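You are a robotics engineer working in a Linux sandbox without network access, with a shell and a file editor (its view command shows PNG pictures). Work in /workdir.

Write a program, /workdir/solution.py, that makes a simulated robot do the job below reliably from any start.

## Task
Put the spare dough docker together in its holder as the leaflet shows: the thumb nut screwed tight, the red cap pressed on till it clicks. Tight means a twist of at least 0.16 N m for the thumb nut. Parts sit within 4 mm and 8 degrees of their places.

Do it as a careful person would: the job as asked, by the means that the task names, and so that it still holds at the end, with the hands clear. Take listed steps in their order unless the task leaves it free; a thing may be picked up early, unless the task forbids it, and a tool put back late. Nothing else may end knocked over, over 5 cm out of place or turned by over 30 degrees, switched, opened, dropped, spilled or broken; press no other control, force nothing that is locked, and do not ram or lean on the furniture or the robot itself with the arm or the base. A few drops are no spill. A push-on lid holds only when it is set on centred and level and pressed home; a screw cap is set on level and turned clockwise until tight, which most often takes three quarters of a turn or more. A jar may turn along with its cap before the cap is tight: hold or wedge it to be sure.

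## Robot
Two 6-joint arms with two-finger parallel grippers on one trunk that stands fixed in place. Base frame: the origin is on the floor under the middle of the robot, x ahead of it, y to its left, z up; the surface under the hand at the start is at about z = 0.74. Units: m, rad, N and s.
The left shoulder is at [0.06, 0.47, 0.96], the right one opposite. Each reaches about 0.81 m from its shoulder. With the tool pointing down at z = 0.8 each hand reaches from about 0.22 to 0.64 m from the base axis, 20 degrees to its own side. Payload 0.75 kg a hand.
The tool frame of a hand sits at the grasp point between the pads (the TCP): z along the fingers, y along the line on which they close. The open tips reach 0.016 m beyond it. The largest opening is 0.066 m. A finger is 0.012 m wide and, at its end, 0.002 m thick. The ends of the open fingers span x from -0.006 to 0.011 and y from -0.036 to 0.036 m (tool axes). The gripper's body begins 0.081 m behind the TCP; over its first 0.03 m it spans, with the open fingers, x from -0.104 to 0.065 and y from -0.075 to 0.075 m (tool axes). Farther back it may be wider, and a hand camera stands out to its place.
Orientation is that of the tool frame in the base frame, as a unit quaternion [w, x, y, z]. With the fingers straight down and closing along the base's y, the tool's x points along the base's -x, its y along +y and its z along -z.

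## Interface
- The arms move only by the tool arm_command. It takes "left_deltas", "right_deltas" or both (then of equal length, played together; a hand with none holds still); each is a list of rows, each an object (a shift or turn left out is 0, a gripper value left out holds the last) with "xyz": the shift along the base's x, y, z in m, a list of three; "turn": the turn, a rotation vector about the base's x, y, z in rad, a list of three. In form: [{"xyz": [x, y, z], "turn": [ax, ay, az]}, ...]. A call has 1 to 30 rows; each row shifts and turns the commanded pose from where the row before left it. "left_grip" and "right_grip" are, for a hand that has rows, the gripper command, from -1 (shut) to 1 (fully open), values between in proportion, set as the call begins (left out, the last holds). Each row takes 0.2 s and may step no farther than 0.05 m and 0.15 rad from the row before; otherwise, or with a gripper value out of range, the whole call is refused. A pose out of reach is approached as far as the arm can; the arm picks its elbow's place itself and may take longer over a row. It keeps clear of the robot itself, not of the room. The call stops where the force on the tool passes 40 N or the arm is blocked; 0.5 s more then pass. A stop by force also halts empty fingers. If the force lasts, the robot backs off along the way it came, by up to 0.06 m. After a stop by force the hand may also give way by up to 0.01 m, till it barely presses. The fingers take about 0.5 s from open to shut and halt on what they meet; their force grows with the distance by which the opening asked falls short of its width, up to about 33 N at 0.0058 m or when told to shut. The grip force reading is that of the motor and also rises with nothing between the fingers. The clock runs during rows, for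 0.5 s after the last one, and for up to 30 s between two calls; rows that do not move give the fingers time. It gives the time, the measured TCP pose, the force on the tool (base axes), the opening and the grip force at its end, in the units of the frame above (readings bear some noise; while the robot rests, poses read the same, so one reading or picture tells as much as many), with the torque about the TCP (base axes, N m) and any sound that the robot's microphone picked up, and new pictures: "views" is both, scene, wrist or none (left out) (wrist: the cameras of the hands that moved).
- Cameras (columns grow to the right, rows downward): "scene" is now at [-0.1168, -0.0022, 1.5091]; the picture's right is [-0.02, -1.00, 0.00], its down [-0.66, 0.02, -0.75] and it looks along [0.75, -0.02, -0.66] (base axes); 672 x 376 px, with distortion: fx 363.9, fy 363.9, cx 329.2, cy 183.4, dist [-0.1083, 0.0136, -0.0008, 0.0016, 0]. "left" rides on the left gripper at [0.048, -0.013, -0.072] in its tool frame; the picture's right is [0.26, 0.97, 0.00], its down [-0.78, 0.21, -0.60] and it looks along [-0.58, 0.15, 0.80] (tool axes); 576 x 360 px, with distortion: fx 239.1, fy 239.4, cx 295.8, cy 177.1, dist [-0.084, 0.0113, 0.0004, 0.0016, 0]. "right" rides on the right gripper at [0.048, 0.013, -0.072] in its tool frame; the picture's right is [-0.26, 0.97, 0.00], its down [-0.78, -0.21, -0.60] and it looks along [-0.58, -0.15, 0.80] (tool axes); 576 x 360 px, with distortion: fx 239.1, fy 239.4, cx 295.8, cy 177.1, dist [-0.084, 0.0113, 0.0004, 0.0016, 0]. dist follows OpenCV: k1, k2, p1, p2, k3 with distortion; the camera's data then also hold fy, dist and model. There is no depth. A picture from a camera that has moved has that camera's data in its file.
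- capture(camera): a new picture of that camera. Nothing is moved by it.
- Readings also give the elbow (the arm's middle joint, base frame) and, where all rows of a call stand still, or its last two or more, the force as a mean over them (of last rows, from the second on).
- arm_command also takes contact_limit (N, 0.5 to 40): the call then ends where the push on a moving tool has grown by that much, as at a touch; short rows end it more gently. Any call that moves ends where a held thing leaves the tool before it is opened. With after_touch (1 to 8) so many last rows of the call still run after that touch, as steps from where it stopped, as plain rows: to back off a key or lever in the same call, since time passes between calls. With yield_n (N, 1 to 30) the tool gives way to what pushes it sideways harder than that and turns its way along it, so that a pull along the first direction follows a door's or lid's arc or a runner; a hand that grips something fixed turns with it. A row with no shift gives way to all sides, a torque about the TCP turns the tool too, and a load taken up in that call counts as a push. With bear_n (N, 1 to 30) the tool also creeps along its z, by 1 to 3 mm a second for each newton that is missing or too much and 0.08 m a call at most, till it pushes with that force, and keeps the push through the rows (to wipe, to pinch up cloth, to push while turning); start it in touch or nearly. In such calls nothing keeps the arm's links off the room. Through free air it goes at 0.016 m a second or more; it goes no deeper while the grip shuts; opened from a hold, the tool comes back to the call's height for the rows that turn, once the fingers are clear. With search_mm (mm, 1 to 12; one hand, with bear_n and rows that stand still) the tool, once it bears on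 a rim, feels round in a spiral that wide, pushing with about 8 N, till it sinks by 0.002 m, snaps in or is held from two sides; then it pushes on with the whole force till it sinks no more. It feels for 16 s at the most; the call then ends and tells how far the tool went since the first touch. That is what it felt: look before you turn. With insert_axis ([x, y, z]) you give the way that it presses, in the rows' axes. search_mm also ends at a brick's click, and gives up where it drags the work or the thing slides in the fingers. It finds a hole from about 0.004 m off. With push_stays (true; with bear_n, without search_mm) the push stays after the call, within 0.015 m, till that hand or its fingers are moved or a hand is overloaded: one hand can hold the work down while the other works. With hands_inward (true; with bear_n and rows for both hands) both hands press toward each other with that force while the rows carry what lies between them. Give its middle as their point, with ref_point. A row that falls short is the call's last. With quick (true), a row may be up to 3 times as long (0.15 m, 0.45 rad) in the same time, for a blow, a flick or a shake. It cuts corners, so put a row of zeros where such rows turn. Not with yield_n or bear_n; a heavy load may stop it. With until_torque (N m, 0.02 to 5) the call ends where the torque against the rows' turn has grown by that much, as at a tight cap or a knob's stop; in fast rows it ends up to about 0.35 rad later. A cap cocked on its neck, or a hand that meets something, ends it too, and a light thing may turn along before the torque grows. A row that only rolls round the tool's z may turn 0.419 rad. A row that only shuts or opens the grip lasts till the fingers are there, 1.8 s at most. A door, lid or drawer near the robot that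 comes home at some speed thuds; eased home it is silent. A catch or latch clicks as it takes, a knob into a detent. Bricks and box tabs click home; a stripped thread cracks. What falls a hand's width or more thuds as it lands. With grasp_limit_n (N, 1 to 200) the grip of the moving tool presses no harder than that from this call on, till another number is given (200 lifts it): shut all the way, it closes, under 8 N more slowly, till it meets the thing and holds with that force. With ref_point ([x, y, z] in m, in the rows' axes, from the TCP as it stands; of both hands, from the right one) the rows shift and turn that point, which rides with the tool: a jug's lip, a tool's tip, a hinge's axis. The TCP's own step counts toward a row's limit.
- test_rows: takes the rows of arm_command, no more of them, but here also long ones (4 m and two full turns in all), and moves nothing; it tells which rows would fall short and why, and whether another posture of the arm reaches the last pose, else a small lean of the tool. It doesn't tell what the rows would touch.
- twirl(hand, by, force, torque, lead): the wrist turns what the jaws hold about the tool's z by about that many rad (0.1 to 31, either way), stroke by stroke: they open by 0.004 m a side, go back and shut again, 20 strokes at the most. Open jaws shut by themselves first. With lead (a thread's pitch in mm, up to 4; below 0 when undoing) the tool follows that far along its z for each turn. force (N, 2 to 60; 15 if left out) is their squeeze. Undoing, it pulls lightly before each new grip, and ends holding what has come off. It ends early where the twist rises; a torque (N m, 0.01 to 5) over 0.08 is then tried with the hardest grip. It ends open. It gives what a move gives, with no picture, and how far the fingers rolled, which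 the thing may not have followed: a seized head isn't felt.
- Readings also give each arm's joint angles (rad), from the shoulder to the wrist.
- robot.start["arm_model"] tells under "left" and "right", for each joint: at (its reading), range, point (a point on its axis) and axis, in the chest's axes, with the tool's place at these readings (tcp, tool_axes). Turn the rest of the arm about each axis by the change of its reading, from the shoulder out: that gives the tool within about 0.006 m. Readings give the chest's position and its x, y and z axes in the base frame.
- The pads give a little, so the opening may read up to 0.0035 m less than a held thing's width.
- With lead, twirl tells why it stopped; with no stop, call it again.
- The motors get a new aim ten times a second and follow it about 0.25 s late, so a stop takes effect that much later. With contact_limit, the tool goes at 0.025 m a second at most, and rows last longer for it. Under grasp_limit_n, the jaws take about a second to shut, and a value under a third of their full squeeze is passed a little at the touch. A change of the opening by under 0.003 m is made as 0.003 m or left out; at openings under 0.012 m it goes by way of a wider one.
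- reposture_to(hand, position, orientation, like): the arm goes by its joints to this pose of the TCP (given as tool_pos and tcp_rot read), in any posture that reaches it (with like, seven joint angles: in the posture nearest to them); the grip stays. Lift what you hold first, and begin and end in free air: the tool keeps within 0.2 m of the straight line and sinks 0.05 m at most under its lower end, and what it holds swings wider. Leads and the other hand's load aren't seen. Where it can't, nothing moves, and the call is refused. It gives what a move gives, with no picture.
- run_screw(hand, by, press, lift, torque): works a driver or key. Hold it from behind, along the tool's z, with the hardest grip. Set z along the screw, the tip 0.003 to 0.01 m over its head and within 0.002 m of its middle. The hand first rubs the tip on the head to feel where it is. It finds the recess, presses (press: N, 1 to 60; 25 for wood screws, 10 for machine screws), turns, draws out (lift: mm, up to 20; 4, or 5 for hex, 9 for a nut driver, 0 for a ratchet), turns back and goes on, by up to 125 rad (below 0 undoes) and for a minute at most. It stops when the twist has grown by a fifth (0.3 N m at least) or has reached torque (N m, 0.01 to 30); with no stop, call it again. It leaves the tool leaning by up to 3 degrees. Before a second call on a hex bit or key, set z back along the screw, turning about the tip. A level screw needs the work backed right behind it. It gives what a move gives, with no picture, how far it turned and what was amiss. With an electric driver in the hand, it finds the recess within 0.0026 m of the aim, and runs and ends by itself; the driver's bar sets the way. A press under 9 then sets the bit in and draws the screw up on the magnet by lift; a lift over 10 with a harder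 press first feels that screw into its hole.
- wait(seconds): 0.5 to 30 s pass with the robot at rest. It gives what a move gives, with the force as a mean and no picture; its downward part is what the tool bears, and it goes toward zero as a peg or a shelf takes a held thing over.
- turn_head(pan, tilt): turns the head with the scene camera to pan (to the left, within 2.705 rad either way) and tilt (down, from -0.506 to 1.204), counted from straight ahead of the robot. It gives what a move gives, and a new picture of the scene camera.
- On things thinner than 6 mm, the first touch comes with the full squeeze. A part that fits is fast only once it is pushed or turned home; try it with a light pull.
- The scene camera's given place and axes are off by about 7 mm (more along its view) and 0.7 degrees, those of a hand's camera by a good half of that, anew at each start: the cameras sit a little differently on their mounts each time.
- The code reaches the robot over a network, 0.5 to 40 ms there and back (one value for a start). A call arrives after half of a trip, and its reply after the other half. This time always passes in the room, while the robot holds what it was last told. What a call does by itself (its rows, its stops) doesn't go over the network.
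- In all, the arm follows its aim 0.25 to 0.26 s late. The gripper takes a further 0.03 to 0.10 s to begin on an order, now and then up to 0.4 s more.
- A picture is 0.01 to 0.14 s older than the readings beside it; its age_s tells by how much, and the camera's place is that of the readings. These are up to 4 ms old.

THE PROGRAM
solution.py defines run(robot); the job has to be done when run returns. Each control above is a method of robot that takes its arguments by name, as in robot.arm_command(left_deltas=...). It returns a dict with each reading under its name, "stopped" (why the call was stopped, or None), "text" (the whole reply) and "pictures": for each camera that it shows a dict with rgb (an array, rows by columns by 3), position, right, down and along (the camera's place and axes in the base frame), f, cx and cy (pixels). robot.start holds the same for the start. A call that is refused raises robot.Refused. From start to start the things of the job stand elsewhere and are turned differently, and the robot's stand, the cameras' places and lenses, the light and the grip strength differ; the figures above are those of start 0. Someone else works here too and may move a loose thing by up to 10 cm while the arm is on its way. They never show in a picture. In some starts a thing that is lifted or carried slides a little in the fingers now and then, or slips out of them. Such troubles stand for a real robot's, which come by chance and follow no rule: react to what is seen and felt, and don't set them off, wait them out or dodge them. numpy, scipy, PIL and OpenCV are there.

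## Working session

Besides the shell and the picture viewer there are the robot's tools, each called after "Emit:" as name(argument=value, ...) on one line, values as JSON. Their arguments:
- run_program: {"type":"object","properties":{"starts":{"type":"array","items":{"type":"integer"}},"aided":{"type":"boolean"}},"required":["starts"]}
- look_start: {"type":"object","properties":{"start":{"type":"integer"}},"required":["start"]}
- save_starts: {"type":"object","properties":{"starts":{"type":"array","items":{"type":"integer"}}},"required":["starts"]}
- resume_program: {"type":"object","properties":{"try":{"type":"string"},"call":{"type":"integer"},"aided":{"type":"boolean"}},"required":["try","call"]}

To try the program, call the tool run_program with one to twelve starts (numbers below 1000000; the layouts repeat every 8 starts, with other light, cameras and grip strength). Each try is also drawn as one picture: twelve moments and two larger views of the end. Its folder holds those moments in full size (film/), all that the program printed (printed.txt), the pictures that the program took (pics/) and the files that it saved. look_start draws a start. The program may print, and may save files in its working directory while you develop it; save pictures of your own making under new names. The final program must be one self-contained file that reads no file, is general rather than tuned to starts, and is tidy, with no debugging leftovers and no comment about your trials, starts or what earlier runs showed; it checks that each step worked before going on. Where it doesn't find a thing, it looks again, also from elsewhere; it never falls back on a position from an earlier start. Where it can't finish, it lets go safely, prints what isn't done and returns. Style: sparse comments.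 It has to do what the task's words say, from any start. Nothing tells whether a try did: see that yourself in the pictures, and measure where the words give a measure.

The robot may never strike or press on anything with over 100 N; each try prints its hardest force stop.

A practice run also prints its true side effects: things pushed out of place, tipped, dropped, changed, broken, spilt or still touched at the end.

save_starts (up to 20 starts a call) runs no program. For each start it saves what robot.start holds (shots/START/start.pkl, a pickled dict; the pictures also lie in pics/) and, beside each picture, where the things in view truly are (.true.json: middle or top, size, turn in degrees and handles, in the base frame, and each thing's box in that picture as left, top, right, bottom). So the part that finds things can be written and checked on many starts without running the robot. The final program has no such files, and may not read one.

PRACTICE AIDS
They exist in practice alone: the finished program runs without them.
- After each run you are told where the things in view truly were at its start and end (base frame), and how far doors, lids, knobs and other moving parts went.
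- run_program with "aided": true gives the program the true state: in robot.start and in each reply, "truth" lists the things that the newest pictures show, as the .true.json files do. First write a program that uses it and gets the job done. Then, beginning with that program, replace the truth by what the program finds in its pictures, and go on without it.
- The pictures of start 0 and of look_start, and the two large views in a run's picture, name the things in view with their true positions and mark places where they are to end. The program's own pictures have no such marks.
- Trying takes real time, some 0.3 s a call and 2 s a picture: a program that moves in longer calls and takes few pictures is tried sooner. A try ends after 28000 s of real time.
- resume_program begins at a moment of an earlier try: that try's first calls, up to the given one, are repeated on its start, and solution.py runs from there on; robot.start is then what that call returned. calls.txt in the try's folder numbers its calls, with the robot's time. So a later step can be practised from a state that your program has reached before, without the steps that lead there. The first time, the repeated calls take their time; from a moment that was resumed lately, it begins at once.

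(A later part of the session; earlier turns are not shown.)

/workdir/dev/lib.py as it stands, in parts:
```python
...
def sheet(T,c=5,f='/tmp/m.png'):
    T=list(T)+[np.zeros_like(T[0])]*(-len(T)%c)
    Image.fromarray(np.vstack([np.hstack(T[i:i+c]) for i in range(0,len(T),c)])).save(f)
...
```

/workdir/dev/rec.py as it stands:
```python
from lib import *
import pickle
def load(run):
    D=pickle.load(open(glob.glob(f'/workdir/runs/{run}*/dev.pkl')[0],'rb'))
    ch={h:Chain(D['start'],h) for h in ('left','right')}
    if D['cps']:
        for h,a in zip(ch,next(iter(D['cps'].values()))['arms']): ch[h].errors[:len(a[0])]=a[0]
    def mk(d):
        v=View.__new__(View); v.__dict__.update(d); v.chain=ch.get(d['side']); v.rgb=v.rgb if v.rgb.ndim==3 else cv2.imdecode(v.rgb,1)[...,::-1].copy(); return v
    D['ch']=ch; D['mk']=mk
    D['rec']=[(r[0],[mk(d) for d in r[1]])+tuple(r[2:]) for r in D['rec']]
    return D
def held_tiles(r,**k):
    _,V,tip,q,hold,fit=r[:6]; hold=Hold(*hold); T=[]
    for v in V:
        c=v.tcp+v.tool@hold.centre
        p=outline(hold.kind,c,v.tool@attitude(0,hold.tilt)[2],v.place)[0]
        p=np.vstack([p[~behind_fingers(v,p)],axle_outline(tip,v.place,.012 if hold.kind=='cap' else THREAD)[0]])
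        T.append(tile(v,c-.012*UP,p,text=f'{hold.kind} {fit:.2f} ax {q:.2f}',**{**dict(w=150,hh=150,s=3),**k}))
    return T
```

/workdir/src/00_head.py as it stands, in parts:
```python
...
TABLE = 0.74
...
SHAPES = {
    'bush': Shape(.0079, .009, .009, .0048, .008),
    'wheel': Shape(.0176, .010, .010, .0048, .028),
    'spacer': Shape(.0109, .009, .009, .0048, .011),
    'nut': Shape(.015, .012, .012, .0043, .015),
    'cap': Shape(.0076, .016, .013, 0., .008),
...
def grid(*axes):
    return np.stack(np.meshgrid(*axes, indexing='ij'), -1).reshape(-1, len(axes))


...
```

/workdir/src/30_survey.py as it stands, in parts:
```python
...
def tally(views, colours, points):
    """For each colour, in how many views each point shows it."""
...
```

Emit:
run_program(starts=[56,57,58,59,60,61,62,63], aided=true)

```text
start 56: the program ran to its end; ended at 457 s after 394 calls; force stops 0; side effects: none; picture: runs/025_start56/film.png
truly, at the start (base frame, m): brass bush middle [0.665, -0.129, 0.744], turned -69.0 degrees; spiked wheel middle [0.421, 0.05, 0.745], turned -72.0 degrees; wheel spacer middle [0.48, -0.126, 0.744], turned -65.0 degrees; spiked wheel middle [0.421, 0.158, 0.745], turned -59.0 degrees; wheel spacer middle [0.548, -0.141, 0.744], turned -106.0 degrees; spiked wheel middle [0.475, 0.254, 0.745], turned -92.0 degrees; wheel spacer middle [0.518, -0.361, 0.744], turned -82.0 degrees; spiked wheel middle [0.525, 0.021, 0.745], turned -48.0 degrees; wheel spacer middle [0.535, -0.207, 0.744], turned -79.0 degrees; spiked wheel middle [0.563, 0.134, 0.745], turned -75.0 degrees; wheel spacer middle [0.59, -0.275, 0.744], turned -83.0 degrees; spiked wheel middle [0.6, 0.237, 0.745], turned -36.0 degrees; brass bush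 middle [0.607, -0.228, 0.744], turned -76.0 degrees; thumb nut middle [0.356, -0.3, 0.746], turned -129.0 degrees; axle cap middle [0.547, -0.299, 0.748], turned -114.0 degrees; docker frame middle [0.626, -0.07, 0.838], turned -90.0 degrees
truly, at the end (base frame, m): 
                                                                                                                                                                                                                                                                                                                                                                                                                                                                                                                                                                                                                                                                                                                                                                                                                                                                                                                                                                                                                                                                                                                                                                                                                                                                                                                                                                                                                                                                                                                                                                                                                                                                                                                                                                                                                                                                                                                                                                                                                                                                                                                                                                                                         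                                                                                                                                                                                                                                                                                                                                                      
DONE calls 394 clock 456.6 real 406

start 57: the program ran to its end; ended at 464 s after 393 calls; force stops 1, the hardest at 40 N; side effects: none; picture: runs/025_start57/film.png
truly, at the start (base frame, m): brass bush middle [0.647, -0.11, 0.744], turned -117.0 degrees; spiked wheel middle [0.453, 0.054, 0.745], turned -116.0 degrees; wheel spacer middle [0.438, -0.065, 0.744], turned -87.0 degrees; spiked wheel middle [0.463, 0.176, 0.745], turned -105.0 degrees; wheel spacer middle [0.381, -0.038, 0.744], turned -103.0 degrees; spiked wheel middle [0.478, 0.386, 0.745], turned -43.0 degrees; wheel spacer middle [0.391, -0.153, 0.744], turned -60.0 degrees; spiked wheel middle [0.58, 0.123, 0.745], turned -75.0 degrees; wheel spacer middle [0.5, -0.108, 0.744], turned -34.0 degrees; spiked wheel middle [0.586, 0.241, 0.745], turned -38.0 degrees; wheel spacer middle [0.55, -0.088, 0.744], turned -78.0 degrees; spiked wheel middle [0.583, 0.391, 0.745], turned -50.0 degrees; brass bush middle [0.597, -0.043, 0.744], turned -88.0 degrees; thumb nut middle [0.522, -0.32, 0.746], turned -118.0 degrees; axle cap middle [0.6, -0.242, 0.748], turned -68.0 degrees
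truly, at the end (base frame, m): brass bush middle [0.61, -0.026, 0.748], turned -175.0 degrees; spiked wheel middle [0.386, 0.107, 0.745], turned -117.0 degrees; wheel spacer middle [0.424, -0.014, 0.744], turned -69.0 degrees; spiked wheel middle [0.474, 0.089, 0.745], turned -118.0 degrees; wheel spacer middle [0.29, 0.016, 0.744], turned -126.0 degrees; spiked wheel middle [0.504, 0.107, 0.753], turned -74.0 degrees; wheel spacer middle [0.391, -0.153, 0.744], turned -60.0 degrees; spiked wheel middle [0.57, 0.14, 0.745], turned -47.0 degrees; wheel spacer middle [0.5, -0.108, 0.744], turned -34.0 degrees; spiked wheel middle [0.539, 0.107, 0.745], turned 6.0 degrees; wheel spacer middle [0.355, -0.319, 0.744], turned -91.0 degrees; spiked wheel middle [0.542, 0.077, 0.757], turned -141.0 degrees; thumb nut middle [0.548, -0.062, 0.746], turned -169.0 degrees; axle cap middle [0.559, -0.244, 0.748], turned -37.0 degrees; dough docker leaflet middle [0.805, 0.3, 0.873], turned -105.0 degrees
                                                                                                                                                                                                                                                                                                                                                                                                                                                                                                                                                                                                                                                                                                                                                                                                                                                                                                                                                                                                                                                                                                                                                                                                                                                                                                                                                                                                                                            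                                                                                                                                                                                                                                                                                                                                                                                                                                                                                                                                                                                                                                                                                                                                                                                                                                                                                                                                                                                                                                                                                                                   
DONE calls 393 clock 463.8 real 410

start 58: the program ran to its end; ended at 469 s after 401 calls; force stops 0; side effects: none; picture: runs/025_start58/film.png
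truly, at the start (base frame, m): brass bush middle [0.467, 0.029, 0.744], turned -51.0 degrees; spiked wheel middle [0.449, 0.152, 0.745], turned -50.0 degrees; wheel spacer middle [0.54, -0.201, 0.744], turned -104.0 degrees; spiked wheel middle [0.467, 0.251, 0.745], turned -53.0 degrees; wheel spacer middle [0.423, -0.099, 0.744], turned -69.0 degrees; spiked wheel middle [0.405, 0.363, 0.745], turned -57.0 degrees; wheel spacer middle [0.529, -0.296, 0.744], turned -84.0 degrees; spiked wheel middle [0.68, 0.198, 0.745], turned -61.0 degrees; wheel spacer middle [0.515, -0.05, 0.744], turned -96.0 degrees; spiked wheel middle [0.586, 0.199, 0.745], turned -59.0 degrees; wheel spacer middle [0.444, -0.047, 0.744], turned -45.0 degrees; spiked wheel middle [0.613, 0.326, 0.745], turned -20.0 degrees; brass bush middle [0.653, -0.098, 0.744], turned -82.0 degrees; thumb nut middle [0.362, -0.185, 0.746], turned -107.0 degrees; axle cap middle [0.644, -0.313, 0.748], turned -66.0 degrees; docker frame middle [0.626, 0.03, 0.838], turned -90.0 degrees
truly, at the end (base frame, m): 
                                                                                                                                                                                                                                                                                                                                                                                                                                                                                                                                                                                                                                                                                                                                                                                                                                                                                                                                                                                                                                                                                                                                                                                                                                                                                                                                             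                                                                                                                                                                                                                                                                                                                                                                                                                                                                                                                                                                                                                                                                                                                                                                                                                                                                                                                                                                                                                                                                                                                                                                                                                  
DONE calls 401 clock 468.6 real 423

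start 59: the program ran to its end; ended at 453 s after 402 calls; force stops 0; side effects: none; picture: runs/025_start59/film.png
truly, at the start (base frame, m): brass bush middle [0.527, -0.029, 0.744], turned -101.0 degrees; spiked wheel middle [0.419, 0.128, 0.745], turned -104.0 degrees; wheel spacer middle [0.583, -0.196, 0.744], turned -107.0 degrees; spiked wheel middle [0.446, 0.261, 0.745], turned -94.0 degrees; wheel spacer middle [0.49, -0.118, 0.744], turned -109.0 degrees; spiked wheel middle [0.361, 0.281, 0.745], turned -43.0 degrees; wheel spacer middle [0.397, -0.189, 0.744], turned -67.0 degrees; spiked wheel middle [0.512, 0.139, 0.745], turned -77.0 degrees; wheel spacer middle [0.485, -0.056, 0.744], turned -61.0 degrees; spiked wheel middle [0.638, 0.197, 0.745], turned -74.0 degrees; wheel spacer middle [0.426, -0.057, 0.744], turned -42.0 degrees; spiked wheel middle [0.589, 0.382, 0.745], turned -47.0 degrees; brass bush middle [0.663, -0.17, 0.744], turned -100.0 degrees; thumb nut middle [0.525, -0.24, 0.746], turned -93.0 degrees; axle cap middle [0.557, -0.147, 0.748], turned -86.0 degrees; docker frame middle [0.626, 0.03, 0.838], turned -90.0 degrees
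truly, at the end (base frame, m): 
                                                                                                                                                                                                                                                                                                                                                                                                                                                                                                                                                                                                                                                                                                                                                                                                                                                                                                                                                                                                                                                                                                                                                                                                                                                                                                                                                                                                                                                                                                                                                                                                                                                                                                                                                                                                                                                                                                                                                                                                                                                                                                                                                                                                                                                                                                                                                                                                                                                            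                                                                                                   
DONE calls 402 clock 452.9 real 407

start 60: the program ran to its end; ended at 452 s after 392 calls; force stops 0; side effects: furador spacer on the floor; furador spacer on the floor; picture: runs/025_start60/film.png
truly, at the start (base frame, m): brass bush middle [0.607, -0.146, 0.744], turned -80.0 degrees; spiked wheel middle [0.428, 0.047, 0.745], turned -95.0 degrees; wheel spacer middle [0.468, -0.086, 0.744], turned -97.0 degrees; spiked wheel middle [0.426, 0.132, 0.745], turned -56.0 degrees; wheel spacer middle [0.467, -0.274, 0.744], turned -92.0 degrees; spiked wheel middle [0.473, 0.275, 0.745], turned -71.0 degrees; wheel spacer middle [0.395, -0.199, 0.744], turned -107.0 degrees; spiked wheel middle [0.671, 0.095, 0.745], turned -68.0 degrees; wheel spacer middle [0.517, -0.198, 0.744], turned -61.0 degrees; spiked wheel middle [0.527, 0.11, 0.745], turned -42.0 degrees; wheel spacer middle [0.666, -0.158, 0.744], turned -79.0 degrees; spiked wheel middle [0.607, 0.237, 0.745], turned -35.0 degrees; brass bush middle [0.578, -0.223, 0.744], turned -97.0 degrees; thumb nut middle [0.577, -0.325, 0.746], turned -80.0 degrees; axle cap middle [0.687, -0.236, 0.748], turned -102.0 degrees; docker frame middle [0.626, -0.07, 0.838], turned -90.0 degrees
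truly, at the end (base frame, m): 
                                                                                                                                                                                                                                                                                                                                                                                                                                                                                                                                                                                                                                                                                                                                                                                                                                                                                                                                                                                                                                                                                                                                                                                                                                                                                                                                                                                                                                                                                                                                                                                                                                                                                                                                                                                                                                                                                                                                                                                                                                                                                                                                                                                                                                                                                                                                                                                                                                                            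                                                                                                   
DONE calls 392 clock 452.2 real 400

start 61: the program ran to its end; ended at 390 s after 354 calls; force stops 0; side effects: none; picture: runs/025_start61/film.png
truly, at the start (base frame, m): brass bush middle [0.615, -0.198, 0.744], turned -68.0 degrees; spiked wheel middle [0.4, -0.062, 0.745], turned -100.0 degrees; wheel spacer middle [0.527, -0.137, 0.744], turned -114.0 degrees; spiked wheel middle [0.451, 0.126, 0.745], turned -83.0 degrees; wheel spacer middle [0.478, -0.182, 0.744], turned -114.0 degrees; spiked wheel middle [0.393, 0.228, 0.745], turned -60.0 degrees; wheel spacer middle [0.513, -0.339, 0.744], turned -69.0 degrees; spiked wheel middle [0.518, 0.027, 0.745], turned -62.0 degrees; wheel spacer middle [0.637, -0.268, 0.744], turned -67.0 degrees; spiked wheel middle [0.545, 0.158, 0.745], turned -21.0 degrees; wheel spacer middle [0.563, -0.237, 0.744], turned -75.0 degrees; spiked wheel middle [0.542, 0.265, 0.745], turned -18.0 degrees; brass bush middle [0.695, -0.258, 0.744], turned -91.0 degrees; thumb nut middle [0.599, -0.441, 0.746], turned -100.0 degrees; axle cap middle [0.656, -0.377, 0.748], turned -70.0 degrees; docker frame middle [0.626, -0.07, 0.838], turned -90.0 degrees
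truly, at the end (base frame, m): 
                                                                                                                                                                                                                                                                                                                                                                                                                                                                                                                                                                                                                                                                                                                                                                                                                                                                                                                                                                                                                                                                                                                                                                                                                                                                                                                                                                                                                                                                                                                                                                                                                                                                                                                                                                                                                                                                                                                                                                                                                                                                                                                                                                                                                                                                                                                                                                                                                                                            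                                                                                                   
DONE calls 354 clock 389.5 real 348

start 62: the program ran to its end; ended at 468 s after 402 calls; force stops 0; side effects: none; picture: runs/025_start62/film.png
truly, at the start (base frame, m): brass bush middle [0.626, -0.134, 0.744], turned -108.0 degrees; spiked wheel middle [0.393, -0.028, 0.745], turned -84.0 degrees; wheel spacer middle [0.418, -0.125, 0.744], turned -81.0 degrees; spiked wheel middle [0.474, 0.062, 0.745], turned -71.0 degrees; wheel spacer middle [0.367, -0.168, 0.744], turned -56.0 degrees; spiked wheel middle [0.347, 0.133, 0.745], turned -69.0 degrees; wheel spacer middle [0.471, -0.271, 0.744], turned -94.0 degrees; spiked wheel middle [0.602, 0.019, 0.745], turned -53.0 degrees; wheel spacer middle [0.645, -0.189, 0.744], turned -55.0 degrees; spiked wheel middle [0.473, 0.157, 0.745], turned -53.0 degrees; wheel spacer middle [0.494, -0.141, 0.744], turned -45.0 degrees; spiked wheel middle [0.653, 0.299, 0.745], turned -42.0 degrees; brass bush middle [0.625, -0.307, 0.744], turned -85.0 degrees; thumb nut middle [0.391, -0.378, 0.746], turned -122.0 degrees; axle cap middle [0.588, -0.421, 0.748], turned -94.0 degrees; docker frame middle [0.626, -0.07, 0.838], turned -90.0 degrees
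truly, at the end (base frame, m): 
                                                                                                                                                                                                                                                                                                                                                                                                                                                                                                                                                                                                                                                                                                                                                                                                                                                                                                                                                                                                                                                                                                                                                                                                                                                                                                                                                                                                                                                                                                                                                                                                                                                                                                                                                                                                                                                                                                                                                                                                                                                                                                                                                                                                                                                                                                                                                                                                                                                            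                                                                                                   
DONE calls 402 clock 468.3 real 408

start 63: the program ran to its end; ended at 451 s after 389 calls; force stops 1, the hardest at 40 N; side effects: none; picture: runs/025_start63/film.png
truly, at the start (base frame, m): brass bush middle [0.599, -0.068, 0.744], turned -123.0 degrees; spiked wheel middle [0.44, 0.075, 0.745], turned -119.0 degrees; wheel spacer middle [0.453, -0.044, 0.744], turned -96.0 degrees; spiked wheel middle [0.452, 0.182, 0.745], turned -113.0 degrees; wheel spacer middle [0.423, -0.166, 0.744], turned -50.0 degrees; spiked wheel middle [0.459, 0.345, 0.745], turned -30.0 degrees; wheel spacer middle [0.374, -0.162, 0.744], turned -41.0 degrees; spiked wheel middle [0.651, 0.118, 0.745], turned -91.0 degrees; wheel spacer middle [0.537, -0.103, 0.744], turned -38.0 degrees; spiked wheel middle [0.544, 0.233, 0.745], turned -44.0 degrees; wheel spacer middle [0.42, -0.088, 0.744], turned -47.0 degrees; spiked wheel middle [0.606, 0.373, 0.745], turned -22.0 degrees; brass bush middle [0.592, -0.197, 0.744], turned -70.0 degrees; thumb nut middle [0.448, -0.279, 0.746], turned -58.0 degrees; axle cap middle [0.545, -0.27, 0.748], turned -53.0 degrees; docker frame middle [0.626, 0.03, 0.838], turned -90.0 degrees
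truly, at the end (base frame, m): 
                                                                                                                                                                                                                                                                                                                                                                                                                                                                                                                                                                                                                                                                                                                                                                                                                                                                                                                                                                                                                                                                                                                                                                                                                                                                                                                                                                                                                                                                                                                                                                                                                                                                                                                                                                                                                                                                                                                                                                                                                                                                                                                                                                                                                                                                                                                                                                                                                                                            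                                                                                                   
DONE calls 389 clock 450.4 real 396
```

```bash
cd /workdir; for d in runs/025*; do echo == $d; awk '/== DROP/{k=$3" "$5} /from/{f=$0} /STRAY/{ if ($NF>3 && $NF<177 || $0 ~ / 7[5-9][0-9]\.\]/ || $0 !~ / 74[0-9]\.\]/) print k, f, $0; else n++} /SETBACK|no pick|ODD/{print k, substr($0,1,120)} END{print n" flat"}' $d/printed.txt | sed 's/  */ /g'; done
```

```text
== runs/025_start56
bush 1.08 from [ 559.6 -128.9 958. ] STRAY brass bush [ 991. -113. 748.] yaw -166.0 tilt 90
wheel 0.67 from [499.5 47. 882.2] STRAY spiked wheel [470. 9. 748.] yaw -38.0 tilt 11
wheel 0.67 from [499.5 47. 882.2] STRAY brass bush [1001. -110. 748.] yaw -166.0 tilt 90
cap 0.69 from [ 551.3 -178.8 897.6] STRAY axle cap [ 362. -331. 748.] yaw -146.0 tilt 90
wheel 1.7 from [544.8 -45.8 953.1] STRAY spiked wheel [547. 1. 748.] yaw -58.0 tilt 11
spacer 0.48 from [ 578. -151.8 876.4] STRAY wheel spacer [ 576. -154. 877.] yaw -118.0 tilt 8
bush 0.54 ODD spiked wheel [470. 9. 748.] 11
bush 0.54 ODD wheel spacer [ 576. -154. 877.] 8
bush 0.54 ODD spiked wheel [547. 1. 748.] 11
bush 0.54 ODD axle cap [ 362. -331. 748.] 90
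7 flat
== runs/025_start57
wheel 0.81 SETBACK the wheel is not where it was
bush 1.6 from [548.7 -3.8 948.1] STRAY brass bush [552. 0. 946.] yaw -97.0 tilt 18
wheel 1.6 from [525. 63.1 953.8] STRAY spiked wheel [512. 98. 754.] yaw -74.0 tilt 6
wheel 1.51 from [534.5 69.8 956.3] STRAY spiked wheel [504. 107. 753.] yaw -74.0 tilt 4
wheel 1.51 from [534.5 69.8 956.3] STRAY spiked wheel [542. 77. 757.] yaw -141.0 tilt 6
bush 0.74 from [594.7 -61.3 905. ] STRAY brass bush [610. -26. 748.] yaw -175.0 tilt 90
bush 0.74 ODD brass bush [610. -26. 748.] 90
bush 0.74 ODD spiked wheel [504. 107. 753.] 4
bush 0.74 ODD spiked wheel [542. 77. 757.] 6
10 flat
== runs/025_start58
spacer 1.09 from [500.3 0.3 955.4] STRAY wheel spacer [ 363. -159. 751.] yaw 68.0 tilt 90
wheel 0.63 from [558.6 146.5 894.4] STRAY spiked wheel [559. 143. 895.] yaw -75.0 tilt 4
bush 1.13 ODD spiked wheel [559. 143. 895.] 4
bush 1.13 ODD wheel spacer [ 363. -159. 751.] 90
2 flat
== runs/025_start59
wheel 1.19 from [505. 107.5 953.7] STRAY spiked wheel [512. 98. 953.] yaw -85.0 tilt 8
wheel 0.78 from [482.2 104.6 915.5] STRAY spiked wheel [480. 105. 755.] yaw -87.0 tilt 0
wheel 0.78 from [482.2 104.6 915.5] STRAY wheel spacer [259. 486. 751.] yaw -91.0 tilt 90
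bush 0.23 from [ 628.2 -123.4 815.3] STRAY brass bush [ 639. -118. 748.] yaw -32.0 tilt 90
nut 0.69 from [539.2 -90.4 892.1] STRAY thumb nut [541. -98. 893.] yaw -82.0 tilt 9
wheel 1.47 SETBACK the wheel is not where it was
bush 0.28 ODD spiked wheel [480. 105. 755.] 0
bush 0.28 ODD wheel spacer [259. 486. 751.] 90
bush 0.28 ODD thumb nut [541. -98. 893.] 9
4 flat
== runs/025_start60
spacer 1.77 from [512.5 -79.2 955.6] STRAY wheel spacer [-1463. -180. 11.] yaw -4.0 tilt 90
wheel 0.48 from [512.5 -79.2 955.6] STRAY wheel spacer [-1473. -180. 11.] yaw -4.0 tilt 90
wheel 0.48 from [451.4 73.2 847.8] STRAY wheel spacer [-1784. -288. 11.] yaw -87.0 tilt 90
bush 0.47 from [ 560. -185.2 857.2] STRAY brass bush [ 555. -176. 748.] yaw -110.0 tilt 90
wheel 1.27 from [522.1 2.9 952.2] STRAY spiked wheel [528. 3. 952.] yaw -60.0 tilt 2
bush 0.65 ODD spiked wheel [528. 3. 952.] 2
bush 0.65 ODD brass bush [ 555. -176. 748.] 90
2 flat
== runs/025_start61
wheel 1.47 from [472.1 -68.7 961.4] STRAY spiked wheel [469. -73. 962.] yaw -122.0 tilt 9
wheel 1.13 SETBACK the right arm stopped: stopped in row 3 (right hand): the held thing left the tool; the commanded pose is now th
wheel 1.07 no pick
wheel 0.73 no pick
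bush 0.21 ODD spiked wheel [469. -73. 962.] 9
 flat
== runs/025_start62
bush 0.52 from [ 615.7 -123.9 879.9] STRAY brass bush [ 616. -135. 748.] yaw -152.0 tilt 90
wheel 1.55 from [532.4 -27.6 955.7] STRAY spiked wheel [541. 34. 748.] yaw 56.0 tilt 168
wheel 1.38 from [509.3 -36.6 955.6] STRAY spiked wheel [429. -23. 748.] yaw -101.0 tilt 169
cap 0.26 from [ 594.6 -351.9 824.3] STRAY axle cap [ 652. -281. 748.] yaw 160.0 tilt 90
wheel 0.38 from [661.2 224.1 855.5] STRAY spiked wheel [658. 220. 855.] yaw -41.0 tilt 8
wheel 0.88 SETBACK the wheel is not where it was
bush 0.54 ODD spiked wheel [429. -23. 748.] 169
bush 0.54 ODD spiked wheel [541. 34. 748.] 168
bush 0.54 ODD spiked wheel [658. 220. 855.] 8
bush 0.54 ODD axle cap [ 652. -281. 748.] 90
8 flat
== runs/025_start63
spacer 1.11 from [491.2 -15.5 957.4] STRAY wheel spacer [261. -81. 751.] yaw -159.0 tilt 90
wheel 1.18 SETBACK the wheel is not where it was
wheel 1.65 from [535.9 57.2 956.3] STRAY spiked wheel [535. 58. 956.] yaw -57.0 tilt 10
bush 0.83 ODD wheel spacer [261. -81. 751.] 90
bush 0.83 ODD spiked wheel [535. 58. 956.] 10
6 flat
```

```bash
cd /workdir; cat runs/02[124]*/printed.txt | grep "^  lying" | sed -E 's/.* q ([0-9.]+) .*/\1/' | sort -n | awk '{a[NR]=$1} END{print NR; for(i=1;i<=30;i++) printf "%s ", a[i]; print ""; print a[int(NR*.1)], a[int(NR*.5)]}'; grep -H "^  lying" runs/025*/printed.txt | awk '{for(i=1;i<=NF;i++) if($i=="q" && $(i+1)<0.8) print}' | cut -c10-170 | sed 's/printed.txt//; s/  */ /g'; grep -H -B4 "passed its limit" runs/025*/printed.txt | cut -c10-220
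```

```text
438
0.00 0.00 0.01 0.01 0.03 0.04 0.17 0.22 0.26 0.28 0.35 0.41 0.43 0.46 0.47 0.48 0.48 0.54 0.55 0.57 0.61 0.62 0.62 0.62 0.62 0.62 0.62 0.62 0.64 0.64 
0.66 0.82
start56/: lying #58 left [423.9 51.3 745.6] d[-1.1 -0.3 0.6] ph 0.3 q 0.70 yaw -8 clr 4 T[-2.9 -1.3 -0.6] yaw -72.0 tilt 0
start56/: lying #100 left [527.4 24.5 745.6] d[-1.1 1.4 0.6] ph 0.1 q 0.76 yaw 11 clr 4 T[-2.4 -3.5 -0.6] yaw -48.0 tilt 0
start56/: lying #142 left [423.2 160.6 745.9] d[-0.9 0.3 0.9] ph 0.6 q 0.68 yaw -3 clr 4 T[-2.2 -2.6 -0.9] yaw -59.0 tilt 0
start56/: lying #184 left [565.9 136.4 745.6] d[-0.6 -0.1 0.6] ph 0.2 q 0.73 yaw 4 clr 4 T[-2.9 -2.4 -0.6] yaw -75.0 tilt 0
start56/: lying #227 left [476.9 256.2 746.1] d[-1.2 -0.1 1.1] ph 0.2 q 0.72 yaw 10 clr 4 T[-1.9 -2.2 -1.1] yaw -92.0 tilt 0
start56/: lying #269 left [603.3 239.4 745.8] d[-0.9 -0.2 0.8] ph 0.7 q 0.69 yaw 2 clr 4 T[-3.3 -2.4 -0.8] yaw -36.0 tilt 0
start56/: lying #312 right [441.2 -52.9 745.9] d[-0.4 -1. 0.9] ph 0.7 q 0.70 yaw -12 clr 4 T[-3.2 -1.1 -0.9] yaw 51.0 tilt 0
start57/: lying #58 left [458.9 53.6 748.2] d[9. 3.6 3.2] ph -2.4 q 0.09 yaw 6 clr 4 T[-70.9 51.4 -3.2] yaw -116.0 tilt 0
start57/: lying #92 left [459.7 172.2 745.2] d[-0.2 0.1 0.2] ph 0.5 q 0.69 yaw 6 clr 4 T[ 3.3 3.8 -0.2] yaw -105.0 tilt 0
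start57/: lying #139 left [582.2 237. 744.5] d[-0.2 -0.4 -0.5] ph 0.3 q 0.72 yaw 1 clr 4 T[3.8 4. 0.5] yaw -38.0 tilt 0
start57/: lying #182 left [578.6 118.7 745.4] d[ 1.4 -0.6 0.4] ph 5.8 q 0.72 yaw 4 clr 4 T[ 1.4 4.3 -0.4] yaw -75.0 tilt 0
start57/: lying #203 right [ 519.2 -326.8 746.8] d[ 0.7 -1.3 0.8] ph 0.0 q 0.77 yaw 0 clr 4 T[ 2.8 6.8 -0.8] yaw -118.0 tilt 0
start57/: lying #224 left [475.4 383.1 744.1] d[ 0.5 0.3 -0.9] ph 0.4 q 0.70 yaw 14 clr 4 T[2.6 2.9 0.9] yaw -43.0 tilt 0
start57/: lying #266 left [580.2 387.9 743.9] d[ 0.5 -0.4 -1.1] ph 0.2 q 0.73 yaw 4 clr 4 T[2.8 3.1 1.1] yaw -50.0 tilt 0
start57/: lying #310 left [383.9 101.8 745.6] d[-0.6 0.8 0.6] ph 0.6 q 0.74 yaw 7 clr 4 T[ 4.1 3.2 -0.6] yaw -116.0 tilt 0
start58/: lying #58 right [449.6 153.5 745.3] d[-1.5 -0.9 0.3] ph -0.2 q 0.68 yaw -3 clr 4 T[-0.6 -1.5 -0.3] yaw -50.0 tilt 0
start58/: lying #100 left [585.9 203.2 745.6] d[-2. 0.4 0.6] ph 0.1 q 0.64 yaw 13 clr 2 T[ 0.1 -4.2 -0.6] yaw -59.0 tilt 0
start58/: lying #146 left [466.2 253. 745.7] d[-1.5 -0.8 0.7] ph 0.5 q 0.71 yaw -9 clr 2 T[ 0.8 -2. -0.7] yaw -53.0 tilt 0
start58/: lying #188 left [612.4 329.8 744.6] d[-0.4 -0.5 -0.4] ph -0.3 q 0.68 yaw 10 clr 4 T[ 0.6 -3.8 0.4] yaw -20.0 tilt 0
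start58/: lying #232 left [403.6 364.8 745.4] d[-0.7 -0.3 0.4] ph 0.8 q 0.64 yaw 5 clr 4 T[ 1.4 -1.8 -0.4] yaw -57.0 tilt 0
start58/: lying #276 left [683.3 204.3 744.5] d[ 0.9 1.8 -0.5] ph -6.5 q 0.68 yaw -22 clr 4 T[-3.3 -6.3 0.5] yaw -61.0 tilt 0
start58/: lying #318 left [537.3 156. 745.8] d[-2. -0.5 0.8] ph 0.4 q 0.64 yaw -0 clr 4 T[-93.3 -20. -0.8] yaw -50.0 tilt 0
start59/: lying #58 left [505.9 147.8 745.4] d[-0.3 0.6 0.4] ph 0.2 q 0.72 yaw 5 clr 4 T[ 6.1 -8.8 -0.4] yaw -77.0 tilt 0
start59/: lying #105 left [411.5 134.3 745.6] d[-1.3 0.4 0.6] ph 0.4 q 0.73 yaw -14 clr 4 T[ 7.5 -6.3 -0.6] yaw -104.0 tilt 0
start59/: lying #128 right [ 662.2 -160.2 743.1] d[-0.8 -0.5 -1.4] ph 0.0 q 0.71 yaw 15 clr 4 T[ 0.8 -9.8 0.9] yaw -100.0 tilt 0
start59/: lying #149 left [628.3 206.1 745.4] d[-2.5 -1.1 0.4] ph 0.7 q 0.66 yaw -3 clr 4 T[ 9.7 -9.1 -0.4] yaw -74.0 tilt 0
start59/: lying #196 left [351.7 286.9 745.1] d[-0. 0.6 0.1] ph 0.6 q 0.67 yaw 5 clr 4 T[ 9.3 -5.9 -0.1] yaw -43.0 tilt 0
start59/: lying #241 left [437. 268.2 745.2] d[-0.2 0.9 0.2] ph 0.2 q 0.70 yaw 10 clr 4 T[ 9. -7.2 -0.2] yaw -94.0 tilt 0
start59/: lying #286 left [577.9 392.4 745.4] d[-0.3 0.8 0.4] ph 0.6 q 0.69 yaw 8 clr 4 T[ 11.1 -10.4 -0.4] yaw -47.0 tilt 0
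start59/: lying #329 left [484.3 124.5 744.6] d[ 0.7 1.6 -0.4] ph 0.7 q 0.45 yaw 9 clr 4 T[ 4.7 -9.5 0.4] yaw -108.0 tilt 180
start60/: lying #58 left [422.6 46.4 746. ] d[-0.4 1.4 1. ] ph 0.1 q 0.76 yaw -1 clr 4 T[ 5.4 0.6 -1. ] yaw -95.0 tilt 0
start60/: lying #99 left [421.5 131.7 745.5] d[-0.4 0.8 0.5] ph 0.3 q 0.78 yaw 1 clr 4 T[ 4.5 0.3 -0.5] yaw -56.0 tilt 0
start60/: lying #142 left [523. 108.8 745.2] d[0.2 1.2 0.2] ph -0.2 q 0.79 yaw 11 clr 4 T[ 4. 1.2 -0.2] yaw -42.0 tilt 0
start60/: lying #184 left [666. 92.4 745.4] d[-1.4 0.7 0.4] ph 0.1 q 0.72 yaw 9 clr 4 T[ 5. 2.6 -0.4] yaw -68.0 tilt 0
start60/: lying #205 right [ 568.2 -328.8 745.7] d[-0.2 1.5 -0.3] ph 0.0 q 0.77 yaw -0 clr 4 T[8.8 3.8 0.3] yaw -80.0 tilt 0
start60/: lying #226 left [603.7 235. 745. ] d[-0.5 0.8 -0. ] ph 0.4 q 0.75 yaw 3 clr 4 T[3.3 2. 0. ] yaw -35.0 tilt 0
start60/: lying #268 left [470. 274.2 745.1] d[-0.4 0.6 0.1] ph 0.5 q 0.78 yaw -1 clr 4 T[ 3. 0.8 -0.1] yaw -71.0 tilt 0
start61/: lying #58 right [404. -58.4 744.6] d[-0.2 0. -0.4] ph -0.4 q 0.76 yaw 15 clr 4 T[-4. -3.6 0.4] yaw -100.0 tilt 0
start61/: lying #101 right [454.3 129.2 744. ] d[ 0.7 0.4 -1. ] ph 0.2 q 0.77 yaw -5 clr 4 T[-3.3 -3.2 1. ] yaw -83.0 tilt 0
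start61/: lying #141 left [547. 162.1 745.4] d[-0.8 0.7 0.4] ph 0.3 q 0.71 yaw -3 clr 4 T[-2. -4.1 -0.4] yaw -21.0 tilt 0
start61/: lying #183 left [394.3 230.6 745.4] d[-0.6 0.3 0.4] ph 0.3 q 0.70 yaw -9 clr 4 T[-1.3 -2.6 -0.4] yaw -60.0 tilt 0
start61/: lying #227 left [543.5 269.6 745.8] d[-0.8 0.3 0.8] ph 0.5 q 0.69 yaw -10 clr 4 T[-1.5 -4.6 -0.8] yaw -18.0 tilt 0
start62/: lying #58 right [396.8 -26.2 745.2] d[-0.4 0.8 0.2] ph 0.1 q 0.64 yaw -2 clr 4 T[-3.8 -1.8 -0.2] yaw -84.0 tilt 0
start62/: lying #79 right [ 498.7 -138.8 744.9] d[-0.8 1.2 0.4] ph 0.0 q 0.74 yaw -0 clr 4 T[-4.7 -2.2 -0.9] yaw -45.0 tilt 0
start62/: lying #102 left [478.4 64.5 745.4] d[-0.1 0.4 0.4] ph 0.4 q 0.63 yaw -11 clr 4 T[-4.4 -2.5 -0.4] yaw -71.0 tilt 0
start62/: lying #124 right [ 631. -131. 744.8] d[-0.9 0.3 0.3] ph 0.0 q 0.75 yaw 15 clr 1 T[-5. -3. -0.8] yaw -108.0 tilt 0
start62/: lying #149 left [476.7 159.1 745.3] d[-0.2 0.1 0.3] ph 0.3 q 0.66 yaw -1 clr 4 T[-3.7 -2.1 -0.3] yaw -53.0 tilt 0
start62/: lying #192 left [350.9 134.6 744.9] d[ 0.3 0. -0.1] ph 0.4 q 0.64 yaw -5 clr 4 T[-3.9 -1.6 0.1] yaw -69.0 tilt 0
start62/: lying #214 right [ 397.7 -376.2 746. ] d[0.1 0.3 0. ] ph 0.0 q 0.78 yaw -0 clr 4 T[-6.7 -1.8 -0. ] yaw -122.0 tilt 0
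start62/: lying #239 left [605.6 22.1 745.5] d[-1.4 1. 0.5] ph 0.4 q 0.68 yaw 1 clr 2 T[-3.6 -3.1 -0.5] yaw -53.0 tilt 0
start62/: lying #283 left [655.3 302.9 745.4] d[-1.2 0.2 0.4] ph 0.3 q 0.70 yaw -11 clr 4 T[-2.3 -3.9 -0.4] yaw -42.0 tilt 0
start62/: lying #328 right [422.3 -28.2 742.8] d[ 4.5 -0.4 -2.2] ph 5.8 q 0.34 yaw -12 clr 4 T[6.7 5.2 5.2] yaw -101.0 tilt 169
start63/: lying #58 left [441.7 73.6 745.7] d[0. 0.3 0.7] ph 0.3 q 0.75 yaw 2 clr 4 T[-1.7 1.4 -0.7] yaw -119.0 tilt 0
start63/: lying #103 left [462.8 188.9 746.3] d[9.3 8.4 1.3] ph 2.3 q 0.01 yaw -3 clr 4 T[81.2 44.1 -1.3] yaw -44.0 tilt 0
start63/: lying #137 left [652.9 116. 745.6] d[0.4 0.3 0.6] ph 0.2 q 0.78 yaw -15 clr 4 T[-1.9 2. -0.6] yaw -91.0 tilt 0
start63/: lying #220 left [460.3 343.2 745.9] d[0.4 0.1 0.9] ph -0.1 q 0.70 yaw 3 clr 4 T[-1.3 1.8 -0.9] yaw -31.0 tilt 0
start63/: lying #265 left [607.4 372. 746.4] d[0.5 0.3 1.4] ph 0.1 q 0.74 yaw 3 clr 4 T[-1.4 1. -1.4] yaw -22.0 tilt 0
start63/: lying #307 left [462.3 26.8 745.5] d[ 0. -0.2 0.5] ph 1.2 q 0.74 yaw -8 clr 4 T[-1.3 2.2 -0.5] yaw -130.0 tilt 0
start57/printed.txt-  from [455.8 -30.2 980.8]
start57/printed.txt-== DROP wheel 301 1.29
start57/printed.txt-  lying #310 left [383.9 101.8 745.6] d[-0.6  0.8  0.6] ph 0.6 q 0.74 yaw 7 clr 4 T[ 4.1  3.2 -0.6] yaw -116.0 tilt 0
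start57/printed.txt-    sink #314 r345 [-1.3 -0.3 -0.9] e[ 1  5  6 12  5 -9] F[-2.5  0.8  2.5] Tz0.05 w43.9
start57/printed.txt:   ! 316 arm_command ['stopped in row 1 (left hand): the force on the tool passed its limit at 40 N (the readings are from after the stop); the commanded pose is now the measured one'] [382.3

start63/printed.txt-  from [447.5 -64.2 833.2]
start63/printed.txt-== DROP wheel 298 1.89
start63/printed.txt-  lying #307 left [462.3  26.8 745.5] d[ 0.  -0.2  0.5] ph 1.2 q 0.74 yaw -8 clr 4 T[-1.3  2.2 -0.5] yaw -130.0 tilt 0
start63/printed.txt-    sink #309 r327 [-0.4 -0.2 -1.5] e[ 0  8  5 -1 -2  4] F[-1.4  0.6  3.4] Tz-0.01 w43.8
start63/printed.txt:   ! 311 arm_command ['stopped in row 1 (left hand): the force on the tool passed its limit at 40 N (the readings are from after the stop); the commanded pose is now the measured one'] [450.9
```

```bash
cd /workdir/dev; cat > /tmp/t1.py <<'E'
from rec import *
ims=[]
for s in (56,57,59,62):
    D=load(f'025_start{s}')
    V=[r for r in D['rec'] if r[0]=='tour'][0][1]
    v=V[0]; ims.append(cv2.resize(v.rgb[60:300,130:560],None,fx=2,fy=2,interpolation=cv2.INTER_CUBIC))
sheet(ims,2)
E
PYTHONPATH=$PYTHONPATH:/workdir/dev python3 /tmp/t1.py
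```

```text
(no output)
```

View /tmp/m.png

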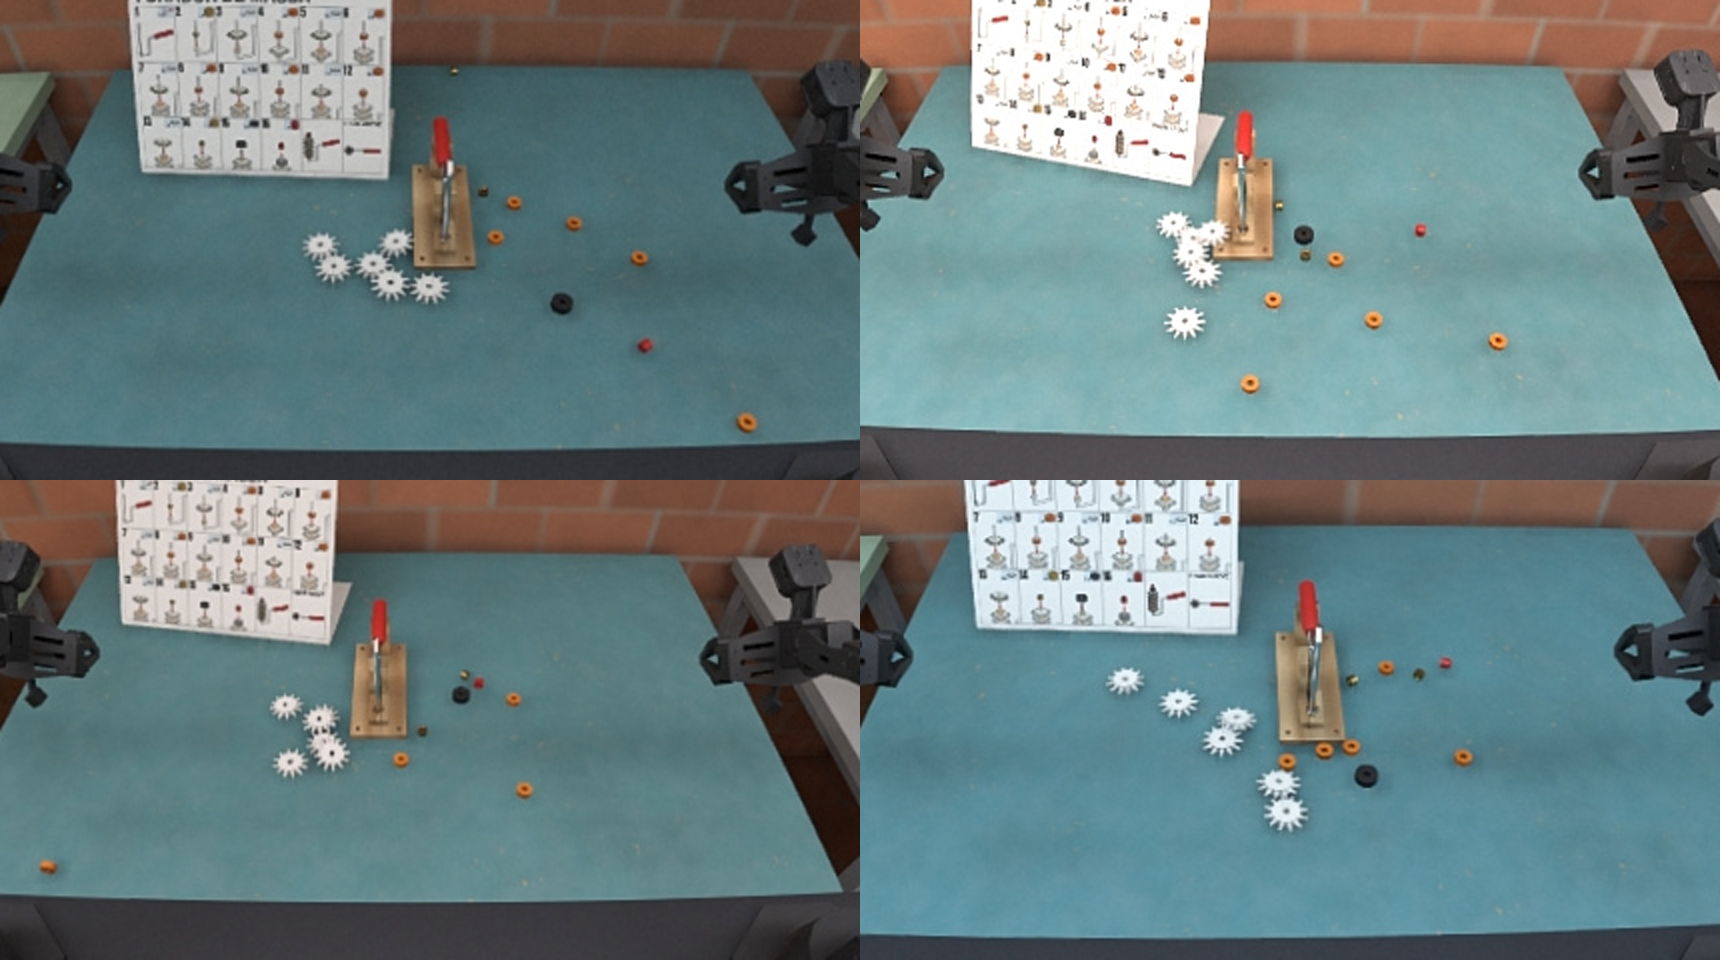

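```bash
cd /workdir
cat > /tmp/t2.py <<'E'
from rec import *
def find_strays(views, kind, known):
    xs, ys = np.arange(.2, .8, .002), np.arange(-.6, .6, .002)
    share = 0
    for level in (.009, .017):
        cells = grid(xs, ys, [TABLE + level])
        hits, table = tally(views, (kind, 'table'), cells)
        share = np.maximum(share, hits / (hits + table + 2))
    return share.reshape(len(xs), -1), table.reshape(len(xs), -1)
T=[]
for s in (56,57,62):
    D=load(f'025_start{s}')
    V=[r for r in D['rec'] if r[0]=='tour'][0][1]
    for kind in SHAPES:
        sh,tb=find_strays(V,kind,[])
        im=cv2.applyColorMap((sh[::-1,::-1]*255).astype('uint8'),cv2.COLORMAP_TURBO)[...,::-1].copy(); cv2.putText(im,f'{s} {kind}',(2,12),0,.45,(255,255,255),1); T.append(im)
    T.append(cv2.applyColorMap((tb[::-1,::-1]*17).astype('uint8'),cv2.COLORMAP_TURBO)[...,::-1].copy())
T=[T[6*j+i] for i in range(6) for j in range(3)]
sheet(T,3)
E
cd dev; time PYTHONPATH=$PYTHONPATH:/workdir/dev python3 /tmp/t2.py
```

```text
real	0m11.870s
user	0m22.624s
sys	0m0.229s
```

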